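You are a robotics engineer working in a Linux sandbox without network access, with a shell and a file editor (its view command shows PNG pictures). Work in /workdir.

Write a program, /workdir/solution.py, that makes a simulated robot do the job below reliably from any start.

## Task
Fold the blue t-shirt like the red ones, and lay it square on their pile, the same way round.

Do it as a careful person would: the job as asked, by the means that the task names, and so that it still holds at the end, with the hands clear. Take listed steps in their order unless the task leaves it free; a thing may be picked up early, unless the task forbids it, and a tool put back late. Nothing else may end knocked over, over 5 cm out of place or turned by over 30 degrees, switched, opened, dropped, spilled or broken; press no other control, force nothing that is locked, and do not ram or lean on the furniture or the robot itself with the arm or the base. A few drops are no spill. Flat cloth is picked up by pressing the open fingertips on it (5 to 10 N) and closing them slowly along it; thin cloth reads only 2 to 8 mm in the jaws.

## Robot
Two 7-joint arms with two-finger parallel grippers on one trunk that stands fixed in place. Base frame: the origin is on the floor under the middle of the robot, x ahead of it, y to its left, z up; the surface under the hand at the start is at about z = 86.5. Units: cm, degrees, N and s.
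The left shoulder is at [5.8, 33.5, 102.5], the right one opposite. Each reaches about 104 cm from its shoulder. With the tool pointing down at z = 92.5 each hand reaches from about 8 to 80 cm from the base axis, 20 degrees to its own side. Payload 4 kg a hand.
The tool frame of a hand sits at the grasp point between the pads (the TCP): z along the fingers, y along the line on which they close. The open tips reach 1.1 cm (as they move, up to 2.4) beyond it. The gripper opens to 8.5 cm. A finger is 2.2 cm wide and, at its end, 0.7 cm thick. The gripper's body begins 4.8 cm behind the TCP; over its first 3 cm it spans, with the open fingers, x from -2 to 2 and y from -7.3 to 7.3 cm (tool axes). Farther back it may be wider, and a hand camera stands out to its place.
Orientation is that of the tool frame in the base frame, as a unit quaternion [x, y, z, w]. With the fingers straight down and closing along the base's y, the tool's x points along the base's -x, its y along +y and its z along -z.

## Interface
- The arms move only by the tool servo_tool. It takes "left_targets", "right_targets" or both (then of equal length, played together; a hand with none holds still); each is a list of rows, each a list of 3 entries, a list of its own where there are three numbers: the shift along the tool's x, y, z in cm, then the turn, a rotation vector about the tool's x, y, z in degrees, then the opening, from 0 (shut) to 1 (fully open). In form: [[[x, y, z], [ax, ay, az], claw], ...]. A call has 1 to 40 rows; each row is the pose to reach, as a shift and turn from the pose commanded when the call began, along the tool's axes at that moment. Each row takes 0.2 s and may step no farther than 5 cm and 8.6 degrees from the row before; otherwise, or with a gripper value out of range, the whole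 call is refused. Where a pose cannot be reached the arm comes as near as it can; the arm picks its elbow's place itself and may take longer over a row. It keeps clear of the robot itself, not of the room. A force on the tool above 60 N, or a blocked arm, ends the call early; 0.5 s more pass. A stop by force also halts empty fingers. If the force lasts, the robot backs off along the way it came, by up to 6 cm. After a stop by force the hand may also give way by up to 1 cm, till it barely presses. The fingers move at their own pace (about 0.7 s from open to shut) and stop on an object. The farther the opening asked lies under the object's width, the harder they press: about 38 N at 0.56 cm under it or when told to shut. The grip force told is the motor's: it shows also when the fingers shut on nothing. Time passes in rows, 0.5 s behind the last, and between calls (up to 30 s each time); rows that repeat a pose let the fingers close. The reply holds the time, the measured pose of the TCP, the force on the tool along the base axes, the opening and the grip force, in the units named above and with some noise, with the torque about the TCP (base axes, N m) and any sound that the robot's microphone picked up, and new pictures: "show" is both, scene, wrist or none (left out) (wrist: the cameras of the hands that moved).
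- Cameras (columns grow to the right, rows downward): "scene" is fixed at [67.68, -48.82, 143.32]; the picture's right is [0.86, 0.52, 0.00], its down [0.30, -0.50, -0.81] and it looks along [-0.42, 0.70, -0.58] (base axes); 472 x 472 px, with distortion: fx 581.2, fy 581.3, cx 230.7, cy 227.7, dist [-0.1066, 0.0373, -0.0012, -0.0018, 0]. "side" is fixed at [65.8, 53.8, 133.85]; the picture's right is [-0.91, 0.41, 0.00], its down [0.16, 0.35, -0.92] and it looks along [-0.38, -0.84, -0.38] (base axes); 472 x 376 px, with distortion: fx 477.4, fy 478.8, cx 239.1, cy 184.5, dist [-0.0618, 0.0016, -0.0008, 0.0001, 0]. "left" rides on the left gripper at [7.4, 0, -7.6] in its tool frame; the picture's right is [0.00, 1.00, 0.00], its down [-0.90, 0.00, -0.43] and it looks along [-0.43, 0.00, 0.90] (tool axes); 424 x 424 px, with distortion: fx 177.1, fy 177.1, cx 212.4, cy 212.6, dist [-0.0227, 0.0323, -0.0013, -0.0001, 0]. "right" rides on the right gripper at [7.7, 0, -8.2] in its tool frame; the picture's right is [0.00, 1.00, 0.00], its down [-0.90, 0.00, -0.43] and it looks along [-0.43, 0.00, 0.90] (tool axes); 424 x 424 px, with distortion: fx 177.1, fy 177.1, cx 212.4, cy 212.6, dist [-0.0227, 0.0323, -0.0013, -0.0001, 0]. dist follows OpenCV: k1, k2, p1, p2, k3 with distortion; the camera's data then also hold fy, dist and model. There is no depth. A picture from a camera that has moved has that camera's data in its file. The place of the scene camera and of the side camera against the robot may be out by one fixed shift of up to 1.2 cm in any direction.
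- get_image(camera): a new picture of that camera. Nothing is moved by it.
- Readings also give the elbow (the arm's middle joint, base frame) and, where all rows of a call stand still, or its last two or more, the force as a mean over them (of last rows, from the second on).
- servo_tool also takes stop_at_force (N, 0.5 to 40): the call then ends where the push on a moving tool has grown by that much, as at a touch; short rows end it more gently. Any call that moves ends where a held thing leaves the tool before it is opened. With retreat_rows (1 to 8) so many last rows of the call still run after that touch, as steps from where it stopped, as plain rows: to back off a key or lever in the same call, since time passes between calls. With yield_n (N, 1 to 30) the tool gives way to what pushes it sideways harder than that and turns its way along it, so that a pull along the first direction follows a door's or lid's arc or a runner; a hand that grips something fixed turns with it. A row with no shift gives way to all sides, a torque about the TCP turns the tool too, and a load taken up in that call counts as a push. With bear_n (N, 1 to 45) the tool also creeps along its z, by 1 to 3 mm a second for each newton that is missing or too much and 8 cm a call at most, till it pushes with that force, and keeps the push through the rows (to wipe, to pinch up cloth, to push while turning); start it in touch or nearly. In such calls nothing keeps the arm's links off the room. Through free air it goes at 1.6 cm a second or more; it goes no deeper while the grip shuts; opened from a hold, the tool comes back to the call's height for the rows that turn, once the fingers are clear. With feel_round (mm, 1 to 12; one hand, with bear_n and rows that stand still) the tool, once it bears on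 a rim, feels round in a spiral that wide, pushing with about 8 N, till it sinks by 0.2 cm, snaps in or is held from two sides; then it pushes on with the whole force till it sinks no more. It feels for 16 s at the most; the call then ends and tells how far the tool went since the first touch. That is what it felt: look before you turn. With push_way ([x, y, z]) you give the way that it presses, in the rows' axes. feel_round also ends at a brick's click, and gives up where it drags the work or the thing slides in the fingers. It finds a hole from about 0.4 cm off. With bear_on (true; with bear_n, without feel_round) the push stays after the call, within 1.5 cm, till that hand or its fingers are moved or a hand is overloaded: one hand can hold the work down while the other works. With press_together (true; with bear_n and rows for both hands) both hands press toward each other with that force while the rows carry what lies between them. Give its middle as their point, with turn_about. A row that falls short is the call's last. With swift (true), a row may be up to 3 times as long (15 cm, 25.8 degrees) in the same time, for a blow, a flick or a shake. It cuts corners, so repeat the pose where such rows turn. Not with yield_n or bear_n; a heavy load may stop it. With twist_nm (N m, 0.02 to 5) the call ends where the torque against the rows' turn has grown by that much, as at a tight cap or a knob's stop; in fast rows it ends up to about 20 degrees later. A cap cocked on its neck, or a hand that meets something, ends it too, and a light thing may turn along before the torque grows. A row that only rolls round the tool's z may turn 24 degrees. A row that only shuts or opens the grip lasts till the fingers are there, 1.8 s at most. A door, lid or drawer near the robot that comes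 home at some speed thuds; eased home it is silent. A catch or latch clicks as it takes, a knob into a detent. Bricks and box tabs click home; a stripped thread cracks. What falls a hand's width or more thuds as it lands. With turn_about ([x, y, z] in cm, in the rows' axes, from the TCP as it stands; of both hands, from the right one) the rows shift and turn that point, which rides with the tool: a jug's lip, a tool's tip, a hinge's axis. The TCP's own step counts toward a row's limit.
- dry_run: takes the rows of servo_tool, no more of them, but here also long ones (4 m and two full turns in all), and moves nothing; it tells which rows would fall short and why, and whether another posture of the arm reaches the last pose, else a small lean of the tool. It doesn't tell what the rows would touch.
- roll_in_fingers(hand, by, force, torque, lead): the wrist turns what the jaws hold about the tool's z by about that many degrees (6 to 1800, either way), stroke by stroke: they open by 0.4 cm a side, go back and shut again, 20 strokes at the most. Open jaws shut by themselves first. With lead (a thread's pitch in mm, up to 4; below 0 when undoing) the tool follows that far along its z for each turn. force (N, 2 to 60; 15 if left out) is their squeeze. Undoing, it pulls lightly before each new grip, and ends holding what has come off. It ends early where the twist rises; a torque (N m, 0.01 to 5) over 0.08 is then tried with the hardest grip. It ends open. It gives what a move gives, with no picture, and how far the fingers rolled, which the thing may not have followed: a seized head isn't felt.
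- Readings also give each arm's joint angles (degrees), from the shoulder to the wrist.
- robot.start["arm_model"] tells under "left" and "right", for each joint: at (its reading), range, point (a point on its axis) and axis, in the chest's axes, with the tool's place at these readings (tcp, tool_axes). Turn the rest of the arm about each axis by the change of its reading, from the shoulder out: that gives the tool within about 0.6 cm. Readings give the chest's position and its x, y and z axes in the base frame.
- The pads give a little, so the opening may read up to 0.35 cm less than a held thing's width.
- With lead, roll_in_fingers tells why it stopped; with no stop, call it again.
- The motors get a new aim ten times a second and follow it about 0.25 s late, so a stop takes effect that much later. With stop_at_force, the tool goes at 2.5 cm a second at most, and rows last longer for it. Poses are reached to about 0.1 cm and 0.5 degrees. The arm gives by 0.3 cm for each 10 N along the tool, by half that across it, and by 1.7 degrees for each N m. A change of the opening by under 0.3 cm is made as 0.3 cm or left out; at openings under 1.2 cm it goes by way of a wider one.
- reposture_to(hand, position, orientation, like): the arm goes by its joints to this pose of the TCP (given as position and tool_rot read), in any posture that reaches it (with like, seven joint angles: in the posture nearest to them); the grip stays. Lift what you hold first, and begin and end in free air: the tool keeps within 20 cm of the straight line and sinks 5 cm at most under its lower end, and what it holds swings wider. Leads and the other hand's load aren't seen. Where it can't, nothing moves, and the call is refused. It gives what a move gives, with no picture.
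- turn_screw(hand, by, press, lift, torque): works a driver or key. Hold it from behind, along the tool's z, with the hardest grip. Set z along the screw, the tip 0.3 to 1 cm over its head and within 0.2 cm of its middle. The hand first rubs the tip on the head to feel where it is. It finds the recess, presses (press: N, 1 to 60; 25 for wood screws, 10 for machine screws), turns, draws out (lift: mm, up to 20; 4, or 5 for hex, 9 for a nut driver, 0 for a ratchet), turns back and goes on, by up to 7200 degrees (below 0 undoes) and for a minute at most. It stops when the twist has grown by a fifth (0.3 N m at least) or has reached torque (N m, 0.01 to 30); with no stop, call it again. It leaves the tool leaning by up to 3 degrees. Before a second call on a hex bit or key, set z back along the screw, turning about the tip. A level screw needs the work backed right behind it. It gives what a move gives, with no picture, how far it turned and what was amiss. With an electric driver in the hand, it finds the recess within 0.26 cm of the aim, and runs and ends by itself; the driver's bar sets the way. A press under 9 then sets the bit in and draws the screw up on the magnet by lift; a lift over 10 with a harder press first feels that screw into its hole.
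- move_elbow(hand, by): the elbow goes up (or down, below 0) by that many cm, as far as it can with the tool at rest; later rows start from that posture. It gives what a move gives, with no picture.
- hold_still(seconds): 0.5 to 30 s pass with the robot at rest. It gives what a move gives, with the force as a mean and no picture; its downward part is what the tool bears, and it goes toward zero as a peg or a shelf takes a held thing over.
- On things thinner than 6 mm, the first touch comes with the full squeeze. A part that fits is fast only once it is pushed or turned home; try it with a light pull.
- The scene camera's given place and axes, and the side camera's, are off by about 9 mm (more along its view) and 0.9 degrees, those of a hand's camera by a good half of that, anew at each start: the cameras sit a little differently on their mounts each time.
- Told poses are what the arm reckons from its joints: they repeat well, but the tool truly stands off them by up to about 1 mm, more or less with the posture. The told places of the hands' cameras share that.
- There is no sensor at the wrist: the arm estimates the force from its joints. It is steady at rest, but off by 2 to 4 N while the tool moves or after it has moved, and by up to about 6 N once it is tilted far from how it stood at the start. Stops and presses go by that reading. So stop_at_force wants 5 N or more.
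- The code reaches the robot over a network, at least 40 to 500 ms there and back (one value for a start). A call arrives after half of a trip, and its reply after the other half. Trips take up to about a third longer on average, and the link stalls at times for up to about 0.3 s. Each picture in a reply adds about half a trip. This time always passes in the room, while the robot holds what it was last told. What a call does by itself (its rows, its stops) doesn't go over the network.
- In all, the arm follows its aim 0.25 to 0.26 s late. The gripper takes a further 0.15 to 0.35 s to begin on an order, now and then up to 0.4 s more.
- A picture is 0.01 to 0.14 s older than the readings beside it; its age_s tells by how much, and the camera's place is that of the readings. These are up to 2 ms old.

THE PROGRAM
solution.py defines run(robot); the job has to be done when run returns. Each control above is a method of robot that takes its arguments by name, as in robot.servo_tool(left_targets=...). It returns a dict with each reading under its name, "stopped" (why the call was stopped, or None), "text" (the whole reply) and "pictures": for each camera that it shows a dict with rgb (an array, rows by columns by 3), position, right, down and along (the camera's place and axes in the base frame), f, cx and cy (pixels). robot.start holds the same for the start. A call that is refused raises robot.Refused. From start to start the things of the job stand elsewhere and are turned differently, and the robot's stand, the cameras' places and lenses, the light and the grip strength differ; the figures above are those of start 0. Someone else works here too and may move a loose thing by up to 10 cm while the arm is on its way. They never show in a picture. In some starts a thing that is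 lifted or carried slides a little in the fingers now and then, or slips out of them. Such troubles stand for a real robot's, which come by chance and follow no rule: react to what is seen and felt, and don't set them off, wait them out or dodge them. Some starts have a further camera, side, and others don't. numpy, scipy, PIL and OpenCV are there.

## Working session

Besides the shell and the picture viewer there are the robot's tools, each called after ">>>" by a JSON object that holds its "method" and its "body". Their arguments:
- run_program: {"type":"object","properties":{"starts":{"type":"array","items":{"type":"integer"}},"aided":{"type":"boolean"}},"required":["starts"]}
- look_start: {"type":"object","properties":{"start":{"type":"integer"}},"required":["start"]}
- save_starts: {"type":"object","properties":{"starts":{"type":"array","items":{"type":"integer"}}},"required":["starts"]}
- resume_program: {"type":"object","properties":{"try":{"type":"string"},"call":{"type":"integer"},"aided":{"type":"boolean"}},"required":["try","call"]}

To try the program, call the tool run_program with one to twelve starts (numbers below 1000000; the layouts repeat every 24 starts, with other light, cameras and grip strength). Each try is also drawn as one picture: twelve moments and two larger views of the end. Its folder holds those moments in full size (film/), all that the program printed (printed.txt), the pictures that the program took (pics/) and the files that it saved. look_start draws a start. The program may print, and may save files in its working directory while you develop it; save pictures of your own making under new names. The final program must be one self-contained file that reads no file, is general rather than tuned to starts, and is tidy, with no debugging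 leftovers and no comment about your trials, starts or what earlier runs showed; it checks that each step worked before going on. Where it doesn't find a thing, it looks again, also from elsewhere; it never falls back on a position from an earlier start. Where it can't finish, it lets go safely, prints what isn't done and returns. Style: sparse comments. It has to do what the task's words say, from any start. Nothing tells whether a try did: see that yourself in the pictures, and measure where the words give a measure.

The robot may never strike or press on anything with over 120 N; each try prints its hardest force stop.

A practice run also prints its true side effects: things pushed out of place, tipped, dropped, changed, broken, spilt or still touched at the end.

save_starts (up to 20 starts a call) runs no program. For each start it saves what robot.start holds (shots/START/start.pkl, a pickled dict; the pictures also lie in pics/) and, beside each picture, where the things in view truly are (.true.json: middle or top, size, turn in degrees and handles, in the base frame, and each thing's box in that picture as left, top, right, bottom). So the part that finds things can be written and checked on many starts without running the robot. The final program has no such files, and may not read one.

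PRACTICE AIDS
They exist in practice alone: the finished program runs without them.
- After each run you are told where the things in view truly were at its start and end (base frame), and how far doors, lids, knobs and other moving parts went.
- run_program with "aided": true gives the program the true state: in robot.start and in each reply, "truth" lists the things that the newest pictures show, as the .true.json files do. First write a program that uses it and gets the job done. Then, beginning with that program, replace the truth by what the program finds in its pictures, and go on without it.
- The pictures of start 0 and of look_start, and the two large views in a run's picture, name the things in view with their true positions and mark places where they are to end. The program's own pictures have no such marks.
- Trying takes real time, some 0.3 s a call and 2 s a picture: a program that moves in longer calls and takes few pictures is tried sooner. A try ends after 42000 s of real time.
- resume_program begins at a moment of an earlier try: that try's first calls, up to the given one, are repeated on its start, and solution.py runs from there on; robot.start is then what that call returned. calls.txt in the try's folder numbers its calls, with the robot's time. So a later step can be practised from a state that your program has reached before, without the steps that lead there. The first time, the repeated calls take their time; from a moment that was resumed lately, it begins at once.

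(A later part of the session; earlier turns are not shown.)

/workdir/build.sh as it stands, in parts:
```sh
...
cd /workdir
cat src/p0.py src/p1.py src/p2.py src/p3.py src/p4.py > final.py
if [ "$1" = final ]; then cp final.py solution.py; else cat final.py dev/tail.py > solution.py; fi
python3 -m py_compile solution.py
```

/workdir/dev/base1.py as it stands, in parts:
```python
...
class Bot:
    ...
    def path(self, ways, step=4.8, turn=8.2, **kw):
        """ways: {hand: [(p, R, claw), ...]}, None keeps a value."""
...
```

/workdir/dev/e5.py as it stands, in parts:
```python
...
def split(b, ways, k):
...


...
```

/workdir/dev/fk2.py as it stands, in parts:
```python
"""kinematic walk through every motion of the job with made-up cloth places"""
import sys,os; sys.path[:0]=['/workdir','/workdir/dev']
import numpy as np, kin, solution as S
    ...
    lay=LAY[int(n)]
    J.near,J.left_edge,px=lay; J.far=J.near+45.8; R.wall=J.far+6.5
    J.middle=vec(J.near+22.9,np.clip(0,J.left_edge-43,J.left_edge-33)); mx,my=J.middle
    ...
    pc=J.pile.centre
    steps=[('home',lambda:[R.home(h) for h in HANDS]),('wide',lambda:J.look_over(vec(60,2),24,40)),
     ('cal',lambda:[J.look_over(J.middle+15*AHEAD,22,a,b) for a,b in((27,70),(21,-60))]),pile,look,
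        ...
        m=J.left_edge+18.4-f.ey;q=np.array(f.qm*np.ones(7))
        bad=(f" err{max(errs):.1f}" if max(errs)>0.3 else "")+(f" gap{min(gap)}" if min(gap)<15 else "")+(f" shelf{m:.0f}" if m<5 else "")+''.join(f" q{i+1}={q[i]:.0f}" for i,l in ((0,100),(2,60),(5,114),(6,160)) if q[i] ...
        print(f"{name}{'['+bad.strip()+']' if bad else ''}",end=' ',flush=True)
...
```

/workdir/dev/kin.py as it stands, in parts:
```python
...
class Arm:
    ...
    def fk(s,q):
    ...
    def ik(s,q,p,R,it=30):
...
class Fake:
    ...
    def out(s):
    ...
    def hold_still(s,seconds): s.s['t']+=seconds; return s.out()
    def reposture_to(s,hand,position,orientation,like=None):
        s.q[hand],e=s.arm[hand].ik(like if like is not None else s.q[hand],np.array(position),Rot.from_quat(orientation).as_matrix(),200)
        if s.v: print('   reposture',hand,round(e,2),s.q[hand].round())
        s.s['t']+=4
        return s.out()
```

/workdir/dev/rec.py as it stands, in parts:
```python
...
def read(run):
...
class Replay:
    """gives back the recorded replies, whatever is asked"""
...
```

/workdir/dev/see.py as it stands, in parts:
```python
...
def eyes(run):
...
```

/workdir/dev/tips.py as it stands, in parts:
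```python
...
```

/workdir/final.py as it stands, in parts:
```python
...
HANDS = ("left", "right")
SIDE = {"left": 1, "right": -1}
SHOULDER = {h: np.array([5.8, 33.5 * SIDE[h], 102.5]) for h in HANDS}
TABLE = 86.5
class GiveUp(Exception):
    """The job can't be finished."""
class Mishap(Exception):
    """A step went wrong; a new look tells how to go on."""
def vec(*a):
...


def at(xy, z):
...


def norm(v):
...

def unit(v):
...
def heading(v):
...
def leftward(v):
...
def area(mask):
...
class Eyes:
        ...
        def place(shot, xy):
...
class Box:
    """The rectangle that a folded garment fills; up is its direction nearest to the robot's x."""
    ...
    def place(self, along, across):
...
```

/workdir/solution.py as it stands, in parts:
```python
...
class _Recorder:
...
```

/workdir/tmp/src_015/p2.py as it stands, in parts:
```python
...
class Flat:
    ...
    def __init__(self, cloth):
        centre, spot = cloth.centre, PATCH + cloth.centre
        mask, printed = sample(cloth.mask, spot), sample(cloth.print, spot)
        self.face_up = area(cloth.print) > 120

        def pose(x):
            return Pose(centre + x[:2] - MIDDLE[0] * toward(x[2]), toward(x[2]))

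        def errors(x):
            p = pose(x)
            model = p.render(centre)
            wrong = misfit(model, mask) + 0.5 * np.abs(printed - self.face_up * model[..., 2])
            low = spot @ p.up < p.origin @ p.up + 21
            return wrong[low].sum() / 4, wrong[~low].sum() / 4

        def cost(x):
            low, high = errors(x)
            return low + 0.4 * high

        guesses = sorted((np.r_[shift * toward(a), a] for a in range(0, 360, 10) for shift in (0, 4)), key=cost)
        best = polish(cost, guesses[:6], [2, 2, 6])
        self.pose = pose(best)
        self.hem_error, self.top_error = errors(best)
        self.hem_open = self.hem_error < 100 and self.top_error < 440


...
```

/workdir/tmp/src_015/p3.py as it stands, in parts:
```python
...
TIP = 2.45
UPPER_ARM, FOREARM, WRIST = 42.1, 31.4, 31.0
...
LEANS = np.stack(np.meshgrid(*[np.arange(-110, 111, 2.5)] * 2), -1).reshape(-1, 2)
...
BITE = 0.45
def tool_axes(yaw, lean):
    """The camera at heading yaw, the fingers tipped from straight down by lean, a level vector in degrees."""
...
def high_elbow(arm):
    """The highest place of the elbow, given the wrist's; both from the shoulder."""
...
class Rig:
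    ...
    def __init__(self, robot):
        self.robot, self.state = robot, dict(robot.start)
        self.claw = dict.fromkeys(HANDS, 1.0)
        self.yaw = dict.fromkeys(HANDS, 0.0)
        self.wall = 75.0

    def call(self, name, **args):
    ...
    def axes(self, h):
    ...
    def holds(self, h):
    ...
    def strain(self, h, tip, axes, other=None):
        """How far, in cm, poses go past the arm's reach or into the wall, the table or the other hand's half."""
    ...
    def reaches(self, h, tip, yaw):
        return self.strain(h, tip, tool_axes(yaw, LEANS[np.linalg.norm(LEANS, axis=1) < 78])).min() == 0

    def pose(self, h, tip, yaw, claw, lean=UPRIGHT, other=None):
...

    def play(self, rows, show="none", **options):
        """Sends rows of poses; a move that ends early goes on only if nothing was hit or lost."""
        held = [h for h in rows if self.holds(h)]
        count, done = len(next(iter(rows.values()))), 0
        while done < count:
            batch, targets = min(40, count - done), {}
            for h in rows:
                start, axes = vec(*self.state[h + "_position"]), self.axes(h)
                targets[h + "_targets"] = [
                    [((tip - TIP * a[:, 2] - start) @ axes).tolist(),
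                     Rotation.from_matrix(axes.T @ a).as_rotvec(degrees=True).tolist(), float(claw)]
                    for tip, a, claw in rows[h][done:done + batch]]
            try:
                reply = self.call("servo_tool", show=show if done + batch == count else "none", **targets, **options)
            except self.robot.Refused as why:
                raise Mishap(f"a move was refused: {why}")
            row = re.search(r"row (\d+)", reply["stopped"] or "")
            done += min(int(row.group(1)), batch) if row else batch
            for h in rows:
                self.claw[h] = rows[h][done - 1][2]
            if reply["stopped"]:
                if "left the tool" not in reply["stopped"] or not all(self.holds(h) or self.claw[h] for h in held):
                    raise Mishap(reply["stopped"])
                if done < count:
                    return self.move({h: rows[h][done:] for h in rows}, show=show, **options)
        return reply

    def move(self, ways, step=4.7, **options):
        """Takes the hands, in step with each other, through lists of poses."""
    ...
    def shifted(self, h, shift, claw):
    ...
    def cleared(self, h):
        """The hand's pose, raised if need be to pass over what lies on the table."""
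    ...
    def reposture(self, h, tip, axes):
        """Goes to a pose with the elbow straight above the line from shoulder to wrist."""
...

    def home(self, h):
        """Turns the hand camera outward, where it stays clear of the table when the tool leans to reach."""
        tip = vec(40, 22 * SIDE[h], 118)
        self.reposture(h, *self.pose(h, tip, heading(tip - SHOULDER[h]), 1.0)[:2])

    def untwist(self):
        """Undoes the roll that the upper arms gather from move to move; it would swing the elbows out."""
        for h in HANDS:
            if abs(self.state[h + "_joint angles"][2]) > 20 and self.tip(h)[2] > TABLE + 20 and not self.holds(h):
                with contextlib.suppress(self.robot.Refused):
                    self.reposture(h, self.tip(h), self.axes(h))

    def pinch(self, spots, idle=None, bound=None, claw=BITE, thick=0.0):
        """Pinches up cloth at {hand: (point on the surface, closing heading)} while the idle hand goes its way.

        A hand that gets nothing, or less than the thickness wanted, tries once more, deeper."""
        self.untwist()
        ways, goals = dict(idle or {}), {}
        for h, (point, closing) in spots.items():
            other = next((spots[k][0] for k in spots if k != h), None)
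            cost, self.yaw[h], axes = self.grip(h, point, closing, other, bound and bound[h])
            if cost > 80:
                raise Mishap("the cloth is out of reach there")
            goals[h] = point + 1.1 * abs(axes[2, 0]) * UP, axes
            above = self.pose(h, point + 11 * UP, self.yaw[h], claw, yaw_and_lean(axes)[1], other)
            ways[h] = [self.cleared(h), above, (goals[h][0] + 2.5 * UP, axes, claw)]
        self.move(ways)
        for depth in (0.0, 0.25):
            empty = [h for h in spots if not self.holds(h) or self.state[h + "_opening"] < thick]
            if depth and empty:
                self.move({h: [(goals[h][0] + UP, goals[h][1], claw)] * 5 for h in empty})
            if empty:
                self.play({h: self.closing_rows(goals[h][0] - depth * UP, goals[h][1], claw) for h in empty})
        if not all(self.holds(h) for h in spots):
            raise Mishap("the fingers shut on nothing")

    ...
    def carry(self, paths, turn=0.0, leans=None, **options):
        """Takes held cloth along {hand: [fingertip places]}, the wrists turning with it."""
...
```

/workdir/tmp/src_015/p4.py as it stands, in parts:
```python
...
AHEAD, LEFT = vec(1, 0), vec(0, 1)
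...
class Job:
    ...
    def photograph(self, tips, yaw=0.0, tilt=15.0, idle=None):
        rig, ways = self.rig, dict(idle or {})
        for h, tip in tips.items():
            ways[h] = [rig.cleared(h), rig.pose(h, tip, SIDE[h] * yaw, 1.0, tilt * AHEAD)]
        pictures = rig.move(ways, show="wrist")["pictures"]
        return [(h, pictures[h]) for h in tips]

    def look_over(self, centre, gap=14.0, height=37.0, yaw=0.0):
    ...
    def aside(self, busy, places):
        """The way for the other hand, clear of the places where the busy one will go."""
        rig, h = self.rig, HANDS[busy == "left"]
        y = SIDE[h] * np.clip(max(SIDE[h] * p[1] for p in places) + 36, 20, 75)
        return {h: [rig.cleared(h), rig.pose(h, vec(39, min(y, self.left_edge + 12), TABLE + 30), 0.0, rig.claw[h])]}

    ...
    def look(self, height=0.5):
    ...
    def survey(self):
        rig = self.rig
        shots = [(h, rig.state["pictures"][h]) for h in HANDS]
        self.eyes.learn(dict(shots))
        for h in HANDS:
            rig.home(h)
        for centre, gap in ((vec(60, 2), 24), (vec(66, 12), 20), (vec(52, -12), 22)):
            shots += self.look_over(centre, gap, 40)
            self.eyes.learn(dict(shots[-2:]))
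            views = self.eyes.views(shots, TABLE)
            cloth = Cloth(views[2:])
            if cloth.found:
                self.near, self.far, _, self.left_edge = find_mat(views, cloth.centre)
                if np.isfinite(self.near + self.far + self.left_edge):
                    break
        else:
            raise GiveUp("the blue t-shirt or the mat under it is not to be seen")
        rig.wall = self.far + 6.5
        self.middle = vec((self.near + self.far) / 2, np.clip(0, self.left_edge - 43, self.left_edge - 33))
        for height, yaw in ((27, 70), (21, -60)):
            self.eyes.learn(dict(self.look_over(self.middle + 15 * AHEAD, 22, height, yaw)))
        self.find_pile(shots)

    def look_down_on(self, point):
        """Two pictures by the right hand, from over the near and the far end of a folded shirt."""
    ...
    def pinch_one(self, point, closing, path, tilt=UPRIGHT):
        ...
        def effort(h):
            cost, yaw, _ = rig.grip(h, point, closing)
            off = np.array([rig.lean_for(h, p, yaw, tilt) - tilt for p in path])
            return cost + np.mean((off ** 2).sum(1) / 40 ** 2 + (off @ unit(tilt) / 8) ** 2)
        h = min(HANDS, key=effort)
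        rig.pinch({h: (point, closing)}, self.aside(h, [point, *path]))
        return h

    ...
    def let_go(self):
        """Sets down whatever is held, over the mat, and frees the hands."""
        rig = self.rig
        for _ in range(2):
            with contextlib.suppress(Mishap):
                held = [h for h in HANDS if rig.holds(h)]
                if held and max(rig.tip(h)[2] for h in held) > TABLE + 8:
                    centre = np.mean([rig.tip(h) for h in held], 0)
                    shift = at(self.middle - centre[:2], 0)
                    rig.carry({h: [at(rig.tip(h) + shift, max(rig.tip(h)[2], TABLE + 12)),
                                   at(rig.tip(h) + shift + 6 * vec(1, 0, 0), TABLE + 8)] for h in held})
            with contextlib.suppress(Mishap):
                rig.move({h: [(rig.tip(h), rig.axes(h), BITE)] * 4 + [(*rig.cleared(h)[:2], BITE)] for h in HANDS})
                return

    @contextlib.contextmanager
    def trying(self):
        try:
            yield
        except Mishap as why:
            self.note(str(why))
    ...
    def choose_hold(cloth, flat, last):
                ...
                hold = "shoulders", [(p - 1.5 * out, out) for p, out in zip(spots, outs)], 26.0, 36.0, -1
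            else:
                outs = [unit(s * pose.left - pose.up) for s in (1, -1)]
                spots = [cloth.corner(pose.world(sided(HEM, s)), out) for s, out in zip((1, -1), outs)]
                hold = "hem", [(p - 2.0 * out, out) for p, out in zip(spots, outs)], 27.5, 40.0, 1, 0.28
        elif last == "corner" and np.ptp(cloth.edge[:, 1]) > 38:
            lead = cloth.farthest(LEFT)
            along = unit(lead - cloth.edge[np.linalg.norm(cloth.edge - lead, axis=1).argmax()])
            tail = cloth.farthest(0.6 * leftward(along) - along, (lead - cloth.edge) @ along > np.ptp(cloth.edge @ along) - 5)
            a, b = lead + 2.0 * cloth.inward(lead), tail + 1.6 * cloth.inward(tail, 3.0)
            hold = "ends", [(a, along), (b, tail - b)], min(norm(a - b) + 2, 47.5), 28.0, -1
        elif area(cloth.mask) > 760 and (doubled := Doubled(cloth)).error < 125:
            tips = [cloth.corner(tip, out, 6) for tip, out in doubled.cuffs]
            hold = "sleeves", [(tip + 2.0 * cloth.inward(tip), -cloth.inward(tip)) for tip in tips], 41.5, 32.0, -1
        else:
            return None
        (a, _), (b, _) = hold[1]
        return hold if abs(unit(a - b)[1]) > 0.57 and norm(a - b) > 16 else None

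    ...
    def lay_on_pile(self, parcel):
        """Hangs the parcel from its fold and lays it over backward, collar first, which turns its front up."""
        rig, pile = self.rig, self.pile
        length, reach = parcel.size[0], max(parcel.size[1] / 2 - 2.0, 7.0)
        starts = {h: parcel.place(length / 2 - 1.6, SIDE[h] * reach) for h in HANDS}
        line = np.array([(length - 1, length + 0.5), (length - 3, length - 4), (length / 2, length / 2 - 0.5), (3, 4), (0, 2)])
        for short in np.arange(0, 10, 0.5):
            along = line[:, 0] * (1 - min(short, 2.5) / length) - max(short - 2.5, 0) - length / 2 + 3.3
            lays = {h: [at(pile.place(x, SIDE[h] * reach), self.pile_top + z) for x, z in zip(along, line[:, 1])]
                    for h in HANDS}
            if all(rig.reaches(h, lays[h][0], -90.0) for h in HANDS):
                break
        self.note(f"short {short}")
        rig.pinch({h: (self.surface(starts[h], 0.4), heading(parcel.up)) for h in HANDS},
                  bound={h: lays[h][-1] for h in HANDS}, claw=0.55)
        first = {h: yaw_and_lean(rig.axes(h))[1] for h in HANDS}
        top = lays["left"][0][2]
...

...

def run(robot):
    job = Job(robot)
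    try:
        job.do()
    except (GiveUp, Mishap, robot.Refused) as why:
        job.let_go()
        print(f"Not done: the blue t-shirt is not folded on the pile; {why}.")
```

```bash
cd /workdir; python3 - <<'E'
import re
def sub(f,a,b,n=1):
    s=open(f).read(); assert s.count(a)>=1,(f,a); open(f,'w').write(s.replace(a,b,n))
# ---- arms
sub('src/p3.py','''        return self.strain(h, tip, tool_axes(yaw, LEANS[np.linalg.norm(LEANS, axis=1) < 78])).min() == 0
''','''        """Whether the arm gets there at its full stretch."""
        return self.strain(h, tip, tool_axes(yaw, LEANS)).min() < 1.2
''')
sub('src/p3.py','''            row = re.search(r"row (\\d+)", reply["stopped"] or "")
            done += min(int(row.group(1)), batch) if row else batch
            for h in rows:
                self.claw[h] = rows[h][done - 1][2]
            if reply["stopped"]:
                if "left the tool" not in reply["stopped"] or not all(self.holds(h) or self.claw[h] for h in held):
                    raise Mishap(reply["stopped"])
                if done < count:
                    return self.move({h: rows[h][done:] for h in rows}, show=show, **options)
        return reply
''','''            row = re.search(r"(?:stopped in|arm can:) row (\\d+)", f"{reply['stopped']} {reply['text']}")
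            done += min(int(row.group(1)), batch) if row else batch
            for h in rows:
                self.claw[h] = rows[h][done - 1][2]
            if reply["stopped"]:
                if "left the tool" not in reply["stopped"] or not all(self.holds(h) or self.claw[h] for h in held):
                    raise Mishap(reply["stopped"])
            elif row and any(norm(self.tip(h) - rows[h][done - 1][0]) > 2.0 for h in rows):
                raise Mishap("an arm fell short of where it was sent")
            if row and done < count:
                return self.move({h: rows[h][done:] for h in rows}, show=show, **options)
        return reply
''')
sub('src/p3.py','''    def home(self, h):
        """Turns the hand camera outward, where it stays clear of the table when the tool leans to reach."""
        tip = vec(40, 22 * SIDE[h], 118)
        self.reposture(h, *self.pose(h, tip, heading(tip - SHOULDER[h]), 1.0)[:2])
''','''    def home(self, h):
        """A pose with the hand camera outward, where it stays clear of the table when the tool leans to reach."""
        tip = vec(40, 22 * SIDE[h], 118)
        return self.pose(h, tip, heading(tip - SHOULDER[h]), 1.0)

    def retire(self):
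        """Takes the hands home one at a time, so that each can make way for the other."""
        for h in 2 * HANDS:
            if norm(self.tip(h) - self.home(h)[0]) > 2:
                with contextlib.suppress(Mishap):
                    rise = max(TABLE + 20 - self.tip(h)[2], 0)
                    self.move({h: [self.shifted(h, vec(0, 2 * SIDE[h], rise), BITE), self.home(h)]})
        for h in HANDS:
            if self.tip(h)[2] > TABLE + 12:
                with contextlib.suppress(self.robot.Refused):
                    self.reposture(h, *self.home(h)[:2])
''')
sub('src/p4.py','''            rig.home(h)
''','''            rig.reposture(h, *rig.home(h)[:2])
''')
sub('src/p4.py','''        rig, ways = self.rig, dict(idle or {})
        for h, tip in tips.items():
            ways[h] = [rig.cleared(h), rig.pose(h, tip, SIDE[h] * yaw, 1.0, tilt * AHEAD)]
        pictures = rig.move(ways, show="wrist")["pictures"]
        return [(h, pictures[h]) for h in tips]
''','''        rig = self.rig
        goals = {h: rig.pose(h, tip, SIDE[h] * yaw, 1.0, tilt * AHEAD) for h, tip in tips.items()} | (idle or {})
        for _ in range(2):
            with self.trying():
                pictures = rig.move({h: [rig.cleared(h), goals[h]] for h in goals}, show="wrist")["pictures"]
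                return [(h, pictures[h]) for h in tips]
        raise GiveUp("the hand cameras can't be brought over the table")
''')
sub('src/p4.py','''        """The way for the other hand, clear of the places where the busy one will go."""''','''        """A pose for the other hand, clear of the places where the busy one will go."""''')
sub('src/p4.py','''        return {h: [rig.cleared(h), rig.pose(h, vec(39, min(y, self.left_edge + 12), TABLE + 30), 0.0, rig.claw[h])]}''','''        return {h: rig.pose(h, vec(39, min(y, self.left_edge + 12), TABLE + 30), 0.0, rig.claw[h])}''')
sub('src/p3.py','''        ways, goals = dict(idle or {}), {}
''','''        ways, goals = {h: [self.cleared(h), pose] for h, pose in (idle or {}).items()}, {}
''')
sub('src/p3.py','while the idle hand goes its way.','while the idle hand goes to its pose.')
sub('src/p4.py','''            return cost + np.mean((off ** 2).sum(1) / 40 ** 2 + (off @ unit(tilt) / 8) ** 2)
        h = min(HANDS, key=effort)
        rig.pinch({h: (point, closing)}, self.aside(h, [point, *path]))
''','''            return cost + np.mean((off ** 2).sum(1) / 40 ** 2 + (off @ unit(tilt) / 8) ** 2) + 2 * (SIDE[h] * tilt[1] > 0)
        h = min(HANDS, key=effort)
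        rig.pinch({h: (point, closing)}, self.aside(h, [point, *path, path[-1][:2] - 0.4 * tilt]))
''')
sub('src/p4.py','''        for _ in range(2):
            with contextlib.suppress(Mishap):
                held = [h for h in HANDS if rig.holds(h)]
                if held and max(rig.tip(h)[2] for h in held) > TABLE + 8:
                    centre = np.mean([rig.tip(h) for h in held], 0)
                    shift = at(self.middle - centre[:2], 0)
                    rig.carry({h: [at(rig.tip(h) + shift, max(rig.tip(h)[2], TABLE + 12)),
                                   at(rig.tip(h) + shift + 6 * vec(1, 0, 0), TABLE + 8)] for h in held})
            with contextlib.suppress(Mishap):
                rig.move({h: [(rig.tip(h), rig.axes(h), BITE)] * 4 + [(*rig.cleared(h)[:2], BITE)] for h in HANDS})
                return
''','''        held = [h for h in HANDS if rig.holds(h)]
        with contextlib.suppress(Mishap):
            if held and max(rig.tip(h)[2] for h in held) > TABLE + 8:
                shift = at(self.middle - np.mean([rig.tip(h)[:2] for h in held], 0), 0)
                idle = {} if len(held) == 2 else self.aside(held[0], [self.middle, rig.tip(held[0])])
                if idle:
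                    rig.move({h: [rig.cleared(h), pose] for h, pose in idle.items()})
                rig.carry({h: [at(rig.tip(h) + shift, max(rig.tip(h)[2], TABLE + 12)),
                               at(rig.tip(h) + shift + at(6 * AHEAD, 0), TABLE + 6)] for h in held})
        for h in HANDS:
            with contextlib.suppress(Mishap):
                if rig.claw[h] < BITE:
                    rig.move({h: [(rig.tip(h), rig.axes(h), BITE)] * 4})
        rig.retire()
''')
# ---- spreading
sub('src/p2.py','area(cloth.print) > 120','area(cloth.print) > 70')
sub('src/p2.py','self.top_error < 440','self.top_error < 520')
sub('src/p4.py','np.ptp(cloth.edge @ along) - 5)','np.ptp(cloth.edge @ along) - 7.5)')
sub('src/p4.py','elif area(cloth.mask) > 760 and','elif last != "sleeves" and area(cloth.mask) > 690 and')
# ---- stacking
sub('src/p4.py','''- length / 2 + 3.3
            lays = {h: [at(pile.place(x, SIDE[h] * reach), self.pile_top + z) for x, z in zip(along, line[:, 1])]
                    for h in HANDS}
''','''- length / 2 + 2.8
            across = np.clip(short - 2.0, 0, 1.0)
            lays = {h: [at(pile.place(x, across + SIDE[h] * reach), self.pile_top + z) for x, z in zip(along, line[:, 1])]
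                    for h in HANDS}
''')
E
sed -i "s/\[R.home(h) for h in HANDS\]/[R.reposture(h,*R.home(h)[:2]) for h in HANDS]/" dev/fk2.py
cat > dev/mkres.py <<'E'
"""python3 dev/mkres.py run body.py : solution.py = final.py + recorder + the survey's result of that run + body(job)"""
import sys,os,subprocess;sys.path[:0]=['/workdir','/workdir/dev']
subprocess.run('./build.sh',cwd='/workdir',check=True)
run=sys.argv[1];f=f'/workdir/runs/{run}/state.txt'
if not os.path.exists(f):
    import rec,importlib.util
    sp=importlib.util.spec_from_file_location('old',f'/workdir/runs/{run}/solution.py');S=importlib.util.module_from_spec(sp);sp.loader.exec_module(S)
    J=S.Job(rec.Replay(run));J.survey();r=lambda v:S.np.round(v,4).tolist()
    open(f,'w').write(repr(dict(fix=r(J.eyes.fix),near=r(J.near),far=r(J.far),left_edge=r(J.left_edge),middle=r(J.middle),pile_top=r(J.pile_top),centre=r(J.pile.centre),up=r(J.pile.up),size=r(J.pile.size))))
open('/workdir/solution.py','a').write('\n\nSTATE = '+open(f).read()+'''


def resumed(robot):
    job = Job(robot)
    job.eyes.fix, job.middle = vec(*STATE["fix"]), vec(*STATE["middle"])
    job.near, job.far, job.left_edge, job.pile_top = (STATE[k] for k in ("near", "far", "left_edge", "pile_top"))
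    job.rig.wall = job.far + 6.5
    job.pile = p = Box.__new__(Box)
    p.centre, p.up, p.size = (vec(*STATE[k]) for k in ("centre", "up", "size"))
    p.left = leftward(p.up)
    return job


'''+open(sys.argv[2]).read()+'''

def run(robot):
    job = resumed(robot if robot.__class__.__name__ in ("Fake", "Replay") else _Recorder(robot))
    try:
        body(job)
    except (GiveUp, Mishap) as why:
        print("gave up", why)
''')
subprocess.run('python3 -m py_compile solution.py',shell=True,cwd='/workdir',check=True)
E
./build.sh; FROM=hem python3 dev/fk2.py 0 9 2 6 2>&1; FROM=stack V=stack python3 dev/fk2.py 0 2>&1 | cut -c1-220
```

```text
== 0 (35, 23, 60.5)
home[R R] look <l[50, -1]> <r[23, 0]>hem look pile stack[short 4.5 R R] pile[q3=61] nudge[err1.1 q3=66 R] pile  t 90.4
== 9 (35, 23, 50.6)
home[R R] look <l[50, -1]> <r[23, 0]>hem look pile stack[short 0.0 R R] pile nudge[R] pile  t 90.2
== 2 (40, 28, 54.9)
home[R R] look <l[55, -1]> <r[38, 0]>hem[q1=112 q3=76] look[q1=110 q3=62] pile stack[short 0.0 R R] pile nudge[R] pile  t 89.8
== 6 (25, 23, 40.2)
home[R R] look <l[27, 0]> <r[10, 0]>hem look pile[q1=107 q3=116] stack[gap12 short 0.0 R] pile[gap13] nudge[R] pile  t 86.2
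== 0 (35, 23, 60.5)
home[R R] look   10.1 s  short 4.5
   [2] t13.8 n14 gap 20 l err 0.0 q[-4, 44, -30, 90, -36, 38, 97] tip[57, -1, 92] yaw-85 lean[4, -45] r err 0.0 q[22, 37, 9, 79, -6, 65, -100] tip[57, -17, 92] yaw-87 lean[0, 0]
   [3] t17.1 n12 gap 20 l err 0.0 q[-4, 47, -31, 91, -36, 35, 99] tip[57, -1, 90] yaw-85 lean[4, -45] r err 0.0 q[22, 38, 9, 81, -6, 61, -99] tip[57, -17, 89] yaw-87 lean[0, 0]
   [4] t24.2 n31 gap 20 l err 0.0 q[49, 76, -27, 22, -6, -11, 65] tip[68, -49, 113] yaw-85 lean[57, -75] r err 0.0 q[-31, 41, 11, 34, -24, 84, -52] tip[68, -65, 115] yaw-87 lean[27, 0]
   [5] t28.1 n15 gap 20 l err 0.0 q[68, 64, 13, 43, -7, 21, 23] tip[49, -49, 94] yaw-85 lean[29, -45] r err 0.0 q[-43, 25, 6, 100, -32, 42, -18] tip[49, -65, 94] yaw-87 lean[25, 0]
   [6] t30.8 n9 gap 20 l err 0.0 q[69, 58, 15, 34, -7, 36, 21] tip[47, -49, 106] yaw-85 lean[29, -45] r err 0.0 q[-42, 17, 9, 89, -25, 61, -27] tip[47, -65, 106] yaw-87 lean[25, 0]

stack[short 4.5] pile nudge[err1.1 q3=65 R] pile  t 62.3
```

```bash
cd /workdir; cat > tmp/b1.py <<'E'
def body(job):
    rig = job.rig
    parcel = Box(job.look(2.0))
    print(parcel.size, parcel.centre)
    play = rig.play

    def stepwise(rows, show="none", **o):
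        n = len(next(iter(rows.values())))
        if not rig.holds("left"):
            return play(rows, "both" if show == "none" else show, **o)
        for k in range(0, n, 3):
            r = play({h: rows[h][k:k + 3] for h in rows}, "both", **o)
        return r
    rig.play = stepwise
    job.lay_on_pile(parcel)
    rig.play = play
    job.look_down_on(job.pile.centre)
E
python3 dev/mkres.py 015_start72 tmp/b1.py; cat runs/015_start72/state.txt
```

```text
{'fix': [-0.3223, 0.0183, 0.0306, 0.1898, 0.1765, -0.6345, -0.1781, -0.0056, -0.1692, -0.198, 0.0631, 0.1855], 'near': 34.8842, 'far': 80.72, 'left_edge': 23.0411, 'middle': [57.8021, -9.9589], 'pile_top': 90.0077, 'centre': [60.4161, -58.6979], 'up': [0.9988, 0.0499], 'size': [22.5342, 18.0493]}
```

>>> {"method": "resume_program", "body": {"try": "015_start72", "call": 53, "aided": true}}

```text
start 72: the program ran to its end; ended at 208 s after 3 calls; force stops 0; side effects: child tee is still touched; picture: runs/016_start72/film.png
truly, at the start (base frame, cm): small blue t-shirt middle [54.0, -6.5, 90.0], its own corners (two of the hem, then the upper outer ends) [[58.6, -6.8, 86.8], [54.7, -5.4, 86.6], [50.9, 1.5, 86.6], [54.0, -16.9, 86.6]], the middle of its top edge [48.5, -6.9, 87.1], 21% lying open; top left linen drawer middle [51.8, -12.5, 69.2], slid to 0.0 (shut 0.0, open 32.8)
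truly, at the end (base frame, cm): small blue t-shirt middle [49.6, -9.8, 87.8], its own corners (two of the hem, then the upper outer ends) [[45.7, -9.8, 90.9], [48.9, -12.7, 90.1], [48.2, -6.0, 87.7], [50.9, -11.2, 87.8]], the middle of its top edge [36.6, -9.9, 86.7], 27% lying open
truly, parts that move: top left linen drawer slides from 0 (shut) to 328 (open) mm: 0 at the start, 0 to 0 on the way, 0 at the end; upper left linen drawer slides from 0 (shut) to 328 (open) mm: 0 at the start, 0 to 0 on the way, 0 at the end
[21.5        17.55319149] [ 46.625 -10.   ]
 199.7 s  short 3.0
gave up stopped in row 6 (left hand): the arm was blocked (upper arm on something outside); the commanded pose is now the measured one
```

```bash
cd /workdir; cat runs/016_start72/log.txt | cut -c1-330; cat runs/016_start72/calls.txt | tail -5; ls runs/016_start72 runs/016_start72/pics | head -30; python3 dev/tips.py 016_start72 0 5; python3 - <<'E'
import sys;sys.path[:0]=['/workdir/dev']
import rec
for n,a,r in rec.read('016_start72'): print(n,r['left_elbow'],r['right_elbow'])
E
```

```text
0 start t 198.3 real 0  | l [41.03, 3.98, 125.83] F[2.3, 0.1, -0.9] o8.53 q[46, 15, -1, 52, 12, 103, -44] | r [41.12, -23.89, 125.91] F[-0.1, -0.4, -0.8] o8.53 q[30, -2, 11, 70, 5, 96, -17] 
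1 servo_tool t 199.7 real 5  | l [41.16, 3.98, 125.92] F[-0.2, -0.5, 0.4] o8.53 q[46, 15, -1, 51, 12, 104, -43] | r [41.15, -23.9, 125.84] F[-1.1, -1.9, 1.0] o8.53 q[30, -1, 11, 70, 5, 97, -18] 
2 servo_tool t 205.0 real 42  | l [55.2, -1.89, 91.95] F[1.0, 1.0, -0.9] o4.72 q[-15, 51, -50, 93, -14, 30, 82] | r [55.9, -16.94, 92.0] F[0.2, 0.4, 2.9] o4.72 q[30, 36, 22, 82, -14, 65, -93] 
3 servo_tool t 207.9 real 112 stopped in row 6 (left hand): the arm was blocked (upper arm on something outside); the commanded pose is now the measured one | l [55.46, -1.89, 90.09] F[2.4, 1.5, 0.4] o2.84 q[-13, 52, -48, 94, -18, 28, 88] | r [55.78, -17.0, 89.68] F[-2.8, -0.7, 6.7] o2.88 q[30, 37, 21, 84, -15, 61, -93] 
52 196.1 s servo_tool
53 198.3 s servo_tool
54 199.7 s servo_tool
55 205.0 s servo_tool
56 207.9 s servo_tool
runs/016_start72:
calls.txt
film
film.png
log.txt
pics
printed.txt
rec.pkl
solution.py

runs/016_start72/pics:
079_left.json
079_left.png
079_right.json
079_right.png
080_left.json
080_left.png
080_right.json
080_right.png
081_left.json
081_left.png
081_right.json
081_right.png
081_scene.json
081_scene.png
082_left.json
082_left.png
082_right.json
082_right.png
082_scene.json
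0 t198 
     K [[45.1, -9.5, 4.4], [48.0, -12.6, 3.7], [47.7, -5.8, 1.2], [50.3, -11.2, 1.3], [36.1, -9.7, 0.2]]
1 t200 | l [41.8, 4.0, 37.1] yaw-0 lean[15.0, 0.0] o8.53 | r [41.8, -23.9, 37.0] yaw-0 lean[15.0, -0.0] o8.53 
     K [[45.1, -9.5, 4.4], [48.0, -12.6, 3.7], [47.7, -5.8, 1.2], [50.3, -11.2, 1.3], [36.1, -9.7, 0.2]]
2 t205 | l [55.3, -3.7, 3.8] yaw-87 lean[3.0, -48.0] o4.72 | r [55.9, -16.9, 3.1] yaw-87 lean[0.0, 0.0] o4.72 
     K [[45.1, -9.5, 4.4], [48.0, -12.6, 3.7], [47.7, -5.8, 1.2], [50.3, -11.2, 1.3], [36.1, -9.7, 0.2]]
3 t208 | l [55.6, -3.7, 1.9] yaw-87 lean[3.0, -47.0] o2.84 | r [55.8, -17.0, 0.7] yaw-87 lean[-0.0, 0.0] o2.88 
     K [[45.7, -9.8, 4.4], [48.9, -12.7, 3.6], [48.2, -6.0, 1.2], [50.9, -11.2, 1.3], [36.6, -9.9, 0.2]]
start [13.8, 25.6, 143.19] [5.41, -33.99, 144.49]
servo_tool [14.1, 25.3, 143.0] [5.69, -33.8, 144.6]
servo_tool [37.31, 42.11, 129.09] [27.71, -20.89, 136.38]
servo_tool [37.81, 41.32, 128.81] [28.49, -20.61, 135.8]
```

View /workdir/runs/016_start72/film.png

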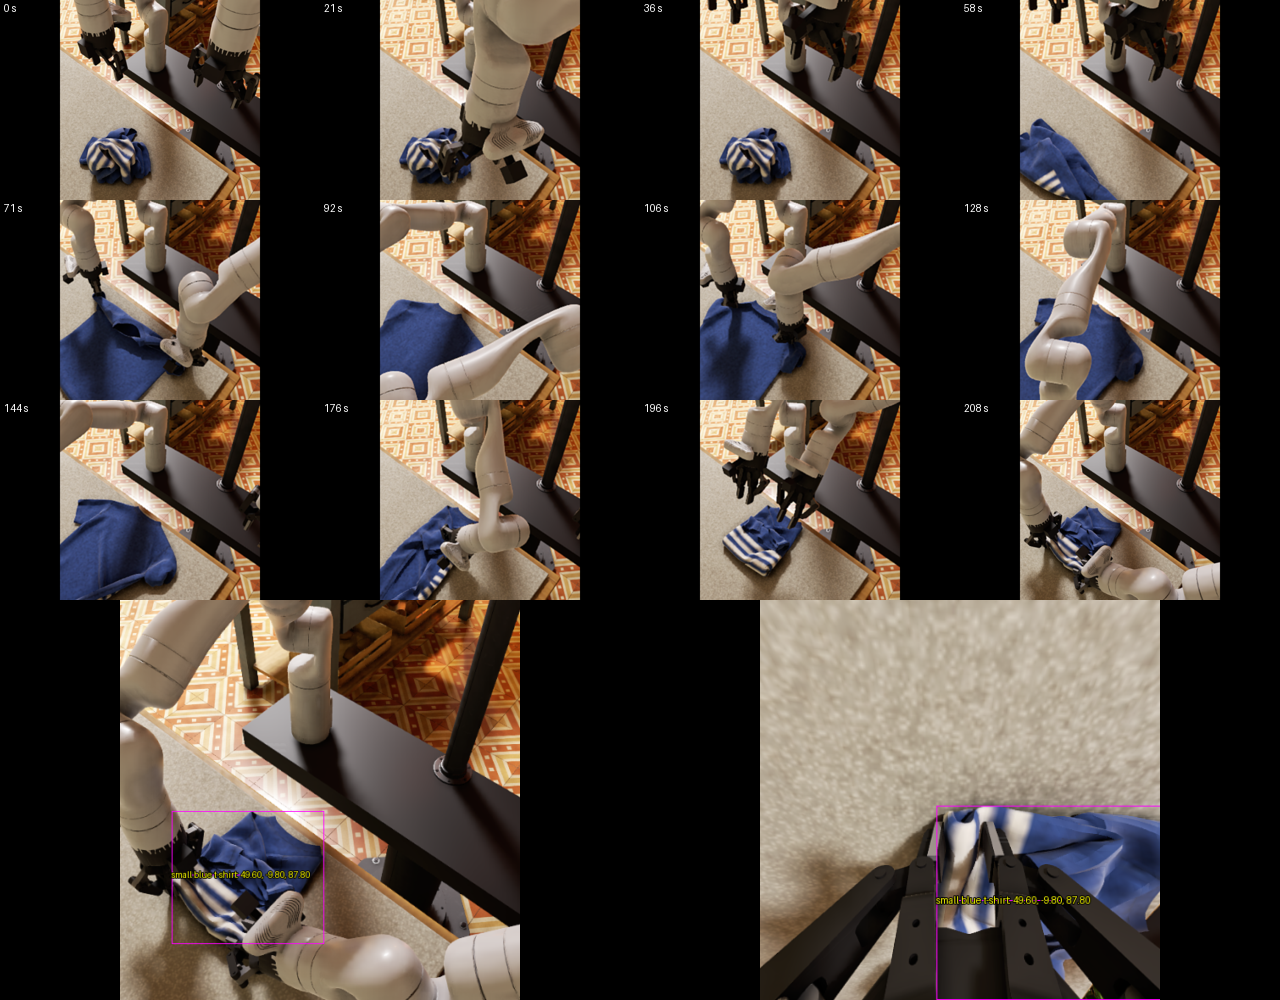

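```bash
cd /workdir; grep -l move_elbow dev/*.py runs/*/solution.py runs/*/calls.txt 2>/dev/null | head; cat > tmp/e4.py <<'E'
"""how well does the min-norm model predict the elbow?"""
import sys,glob;sys.path[:0]=['/workdir','/workdir/dev']
import numpy as np,rec,kin
from scipy.spatial.transform import Rotation as Rot
errs=[];top=[]
for run in '015_start72 015_start30 015_start26 015_start25 016_start72'.split():
    R=rec.read(run);S=rec.read(run.replace('016','015'))[0][2];A=kin.Arm(S['arm_model']['left'],np.array(S['chest position']))
    m=0
    for i in range(1,len(R)):
        n,a,r=R[i];p=R[i-1][2]
        if n!='servo_tool' or 'left_targets' not in a or r['stopped'] or 'arm can' in r['text']: continue
        q=np.array(p['left_joint angles']);p0=np.array(p['left_position']);R0=Rot.from_quat(p['left_tool_rot']).as_matrix();ys=[]
        for d,t,c in a['left_targets']:
            q,e=A.ik(q,p0+R0@d,R0@Rot.from_rotvec(t,degrees=True).as_matrix(),3);ys.append(A.fk(q)[2][3,1])
        e=ys[-1]-r['left_elbow'][1];errs.append(e);m=max(m,max(ys))
        if abs(e)>1.5 or max(ys)>37: print(run,i,len(ys),'pred end %.1f max %.1f actual %.1f'%(ys[-1],max(ys),r['left_elbow'][1]))
print(np.std(errs),len(errs))
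E
python3 tmp/e4.py
```

```text
runs/010_start10/solution.py
runs/010_start22/solution.py
runs/010_start24/solution.py
runs/010_start47/solution.py
runs/011_start10/solution.py
runs/011_start22/solution.py
runs/011_start24/solution.py
runs/011_start27/solution.py
runs/012_start0/solution.py
runs/012_start12/solution.py
015_start30 10 11 pred end 27.9 max 37.7 actual 38.3
015_start30 14 12 pred end 27.7 max 38.3 actual 27.6
015_start30 28 14 pred end 36.9 max 38.6 actual 38.7
015_start30 39 12 pred end 28.3 max 38.1 actual 38.7
015_start25 12 31 pred end 45.1 max 45.1 actual 45.7
015_start25 13 9 pred end 45.6 max 47.3 actual 45.2
015_start25 14 9 pred end 30.2 max 45.1 actual 30.2
015_start25 15 11 pred end 44.4 max 44.4 actual 44.4
015_start25 16 12 pred end 45.0 max 45.1 actual 45.1
015_start25 17 24 pred end 36.5 max 44.2 actual 36.7
015_start25 18 9 pred end 34.1 max 37.1 actual 34.1
015_start25 20 12 pred end 38.6 max 38.6 actual 38.8
015_start25 21 12 pred end 39.0 max 39.0 actual 38.6
015_start25 22 30 pred end 40.7 max 40.7 actual 37.2
015_start25 23 9 pred end 38.0 max 38.7 actual 38.1
015_start25 24 11 pred end 31.4 max 38.1 actual 31.3
015_start25 27 30 pred end 36.3 max 38.1 actual 36.3
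015_start25 30 13 pred end 37.3 max 37.3 actual 37.6
015_start25 31 12 pred end 37.7 max 37.7 actual 37.9
015_start25 36 7 pred end 44.3 max 44.3 actual 44.0
015_start25 37 6 pred end 43.1 max 44.3 actual 43.1
015_start25 38 11 pred end 28.7 max 43.0 actual 28.9
015_start25 39 10 pred end 39.3 max 39.3 actual 39.3
015_start25 40 12 pred end 40.1 max 40.2 actual 40.1
015_start25 41 11 pred end 24.8 max 37.5 actual 24.3
015_start25 45 7 pred end 43.7 max 43.7 actual 48.6
015_start25 46 6 pred end 42.0 max 48.6 actual 41.6
015_start25 47 9 pred end 23.9 max 41.6 actual 24.4
015_start25 56 15 pred end 38.9 max 38.9 actual 39.1
015_start25 57 12 pred end 39.6 max 39.7 actual 39.4
015_start25 58 26 pred end 26.1 max 38.8 actual 26.1
016_start72 2 15 pred end 33.9 max 33.9 actual 42.1
1.387301224618156 169
```

```bash
cd /workdir; grep -n -B6 -A3 move_elbow runs/012_start0/solution.py | head -40; python3 - <<'E'
import sys,glob;sys.path[:0]=['/workdir/dev']
import rec
k=0
for f in sorted(glob.glob('runs/*/rec.pkl')):
    run=f.split('/')[1]
    R=rec.read(run)
    for i,(n,a,r) in enumerate(R):
        if n=='move_elbow' and k<25:
            h=a['hand'];p=R[i-1][2];k+=1
            print(run,i,a,p[h+'_elbow'],'->',r[h+'_elbow'],[round(x) for x in p[h+'_joint angles']],[round(x) for x in r[h+'_joint angles']],'dt %.1f'%(r['t']-p['t']))
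E
```

```text
564-
565-    def raise_elbows(self):
566-        for h in HANDS:
567-            arm = self.tip(h) - (TIP + WRIST) * self.axes(h)[:, 2] - SHOULDER[h]
568-            sag = (SHOULDER[h] + high_elbow(arm))[2] - self.state[h + "_elbow"][2]
569-            if sag > 5:
570:                self.call("move_elbow", hand=h, by=float(sag - 1))
571-
572-    def pinch(self, spots, idle=None, leans=None, claw=BITE):
573-        """Pinches up cloth at {hand: (point on the surface, closing heading)} while the idle hand goes its way."""
011_start27 47 {'hand': 'right', 'by': 22.623210191920734} [9.62, -70.62, 120.89] -> [-2.0, -38.9, 143.4] [94, -64, 35, 98, 58, 118, -36] [32, -14, 62, 99, 4, 72, 31] dt 4.1
```

```bash
cd /workdir; python3 - <<'E'
def sub(f,a,b,n=1):
    s=open(f).read(); assert s.count(a)>=1,(f,a); open(f,'w').write(s.replace(a,b,n))
sub('src/p3.py','''        self.wall = 75.0
''','''        self.wall, self.flank = 75.0, 41.0
''')
sub('src/p3.py','''    def play(self, rows, show="none", **options):''','''    def mind_elbow(self, rows):
        """Raises the left elbow if it has swung out toward the flank; returns how many rows may run before the next check."""
        top = SHOULDER["left"] + high_elbow(self.tip("left") - (TIP + WRIST) * self.axes("left")[:, 2] - SHOULDER["left"])
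        y = self.state["left_elbow"][1]
        if y - top[1] > max(self.flank - y, 3.0):
            with contextlib.suppress(self.robot.Refused):
                self.call("move_elbow", hand="left", by=15.0)
        steps = [max(norm(b[0] - a[0]) / 4.7, norm(b[1] - a[1]) / 0.2) for a, b in zip(rows, rows[1:])]
        return 1 + int(np.searchsorted(np.cumsum(steps), max((self.flank - self.state["left_elbow"][1]) / 1.6, 4.5)))

    def play(self, rows, show="none", **options):''')
sub('src/p3.py','''            batch, targets = min(40, count - done), {}
''','''            batch, targets = min(40, self.mind_elbow(rows["left"][done:]) if "left" in rows else count - done), {}
''')
sub('src/p4.py','''        rig.wall = self.far + 6.5
''','''        rig.wall, rig.flank = self.far + 6.5, self.left_edge + 18
''')
sub('dev/mkres.py','job.rig.wall = job.far + 6.5','job.rig.wall, job.rig.flank = job.far + 6.5, job.left_edge + 18')
sub('dev/fk2.py','R.wall=J.far+6.5','R.wall=J.far+6.5; R.flank=J.left_edge+18')
sub('dev/kin.py','''    def reposture_to(''','''    def move_elbow(s,hand,by):
        A=s.arm[hand];p,R,P,_=A.fk(s.q[hand]);w=P[5]-P[1];out=np.degrees(np.arctan2(w[1],w[0]))
        s.q[hand],e=A.ik([-out,10,0,75,0,95,0],p,R,200);s.s['t']+=2.5
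        if s.v: print('   move_elbow')
        return s.out()
    def reposture_to(''')
sub('dev/fk2.py',"+' R'*t.count('reposture')","+' R'*t.count('reposture')+' E'*t.count('move_elbow')")
E
./build.sh; python3 dev/fk2.py 0 6 2>&1; python3 dev/mkres.py 015_start72 tmp/b1.py
```

```text
== 0 (35, 23, 60.5)
home[R R] wide cal pile look drag look ends look SS[R] look HH look SH look <r[20, 38]><r[20, -27]>hems[R] look <r[0, 35]><l[12, -37]>sleeves[R R] look[q3=65 E] <l[50, -1]> <r[23, 0]>hem[q1=105 R] look pile stack[short 4.5 R R] pile[q3=61] nudge[err1.1 q3=61 R] pile  t 297.8
== 6 (25, 23, 40.2)
home[R R] wide cal pile look drag[R] look ends look SS look HH[q6=114] look SH look <r[5, 35]><l[32, -40]>hems[R] look[E] <r[-5, 33]><l[0, -35]>sleeves[q3=93 q6=115 R E] look[q1=117 q3=153 q6=115] <l[27, 0]> <r[10, 0]>hem[R] look pile[q1=105 q3=111] stack[gap12 short 0.0 R R] pile[gap13] nudge[R] pile  t 302.6
```

>>> {"method": "resume_program", "body": {"try": "015_start72", "call": 53, "aided": true}}

```text
start 72: the program ran to its end; ended at 259 s after 26 calls; force stops 0; side effects: none; picture: runs/017_start72/film.png
truly, at the start (base frame, cm): small blue t-shirt middle [54.0, -6.5, 90.0], its own corners (two of the hem, then the upper outer ends) [[58.6, -6.8, 86.8], [54.7, -5.4, 86.6], [50.9, 1.5, 86.6], [54.0, -16.9, 86.6]], the middle of its top edge [48.5, -6.9, 87.1], 21% lying open; top left linen drawer middle [51.8, -12.5, 69.2], slid to 0.0 (shut 0.0, open 32.8)
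truly, at the end (base frame, cm): small blue t-shirt middle [59.0, -57.5, 92.1], its own corners (two of the hem, then the upper outer ends) [[65.3, -52.1, 91.7], [64.0, -68.4, 90.9], [62.4, -55.9, 91.4], [60.9, -60.5, 92.4]], the middle of its top edge [71.8, -56.6, 90.7], 30% lying open; folded red t-shirt middle [60.5, -58.7, 89.6], turned -86.0 degrees
truly, parts that move: top left linen drawer slides from 0 (shut) to 328 (open) mm: 0 at the start, 0 to 0 on the way, 0 at the end; iron heat dial turns from 0 (shut) to 270 (open) degrees: 0 at the start, 0 to 0 on the way, 0 at the end
[21.5        17.55319149] [ 46.625 -10.   ]
 199.7 s  short 3.0
```

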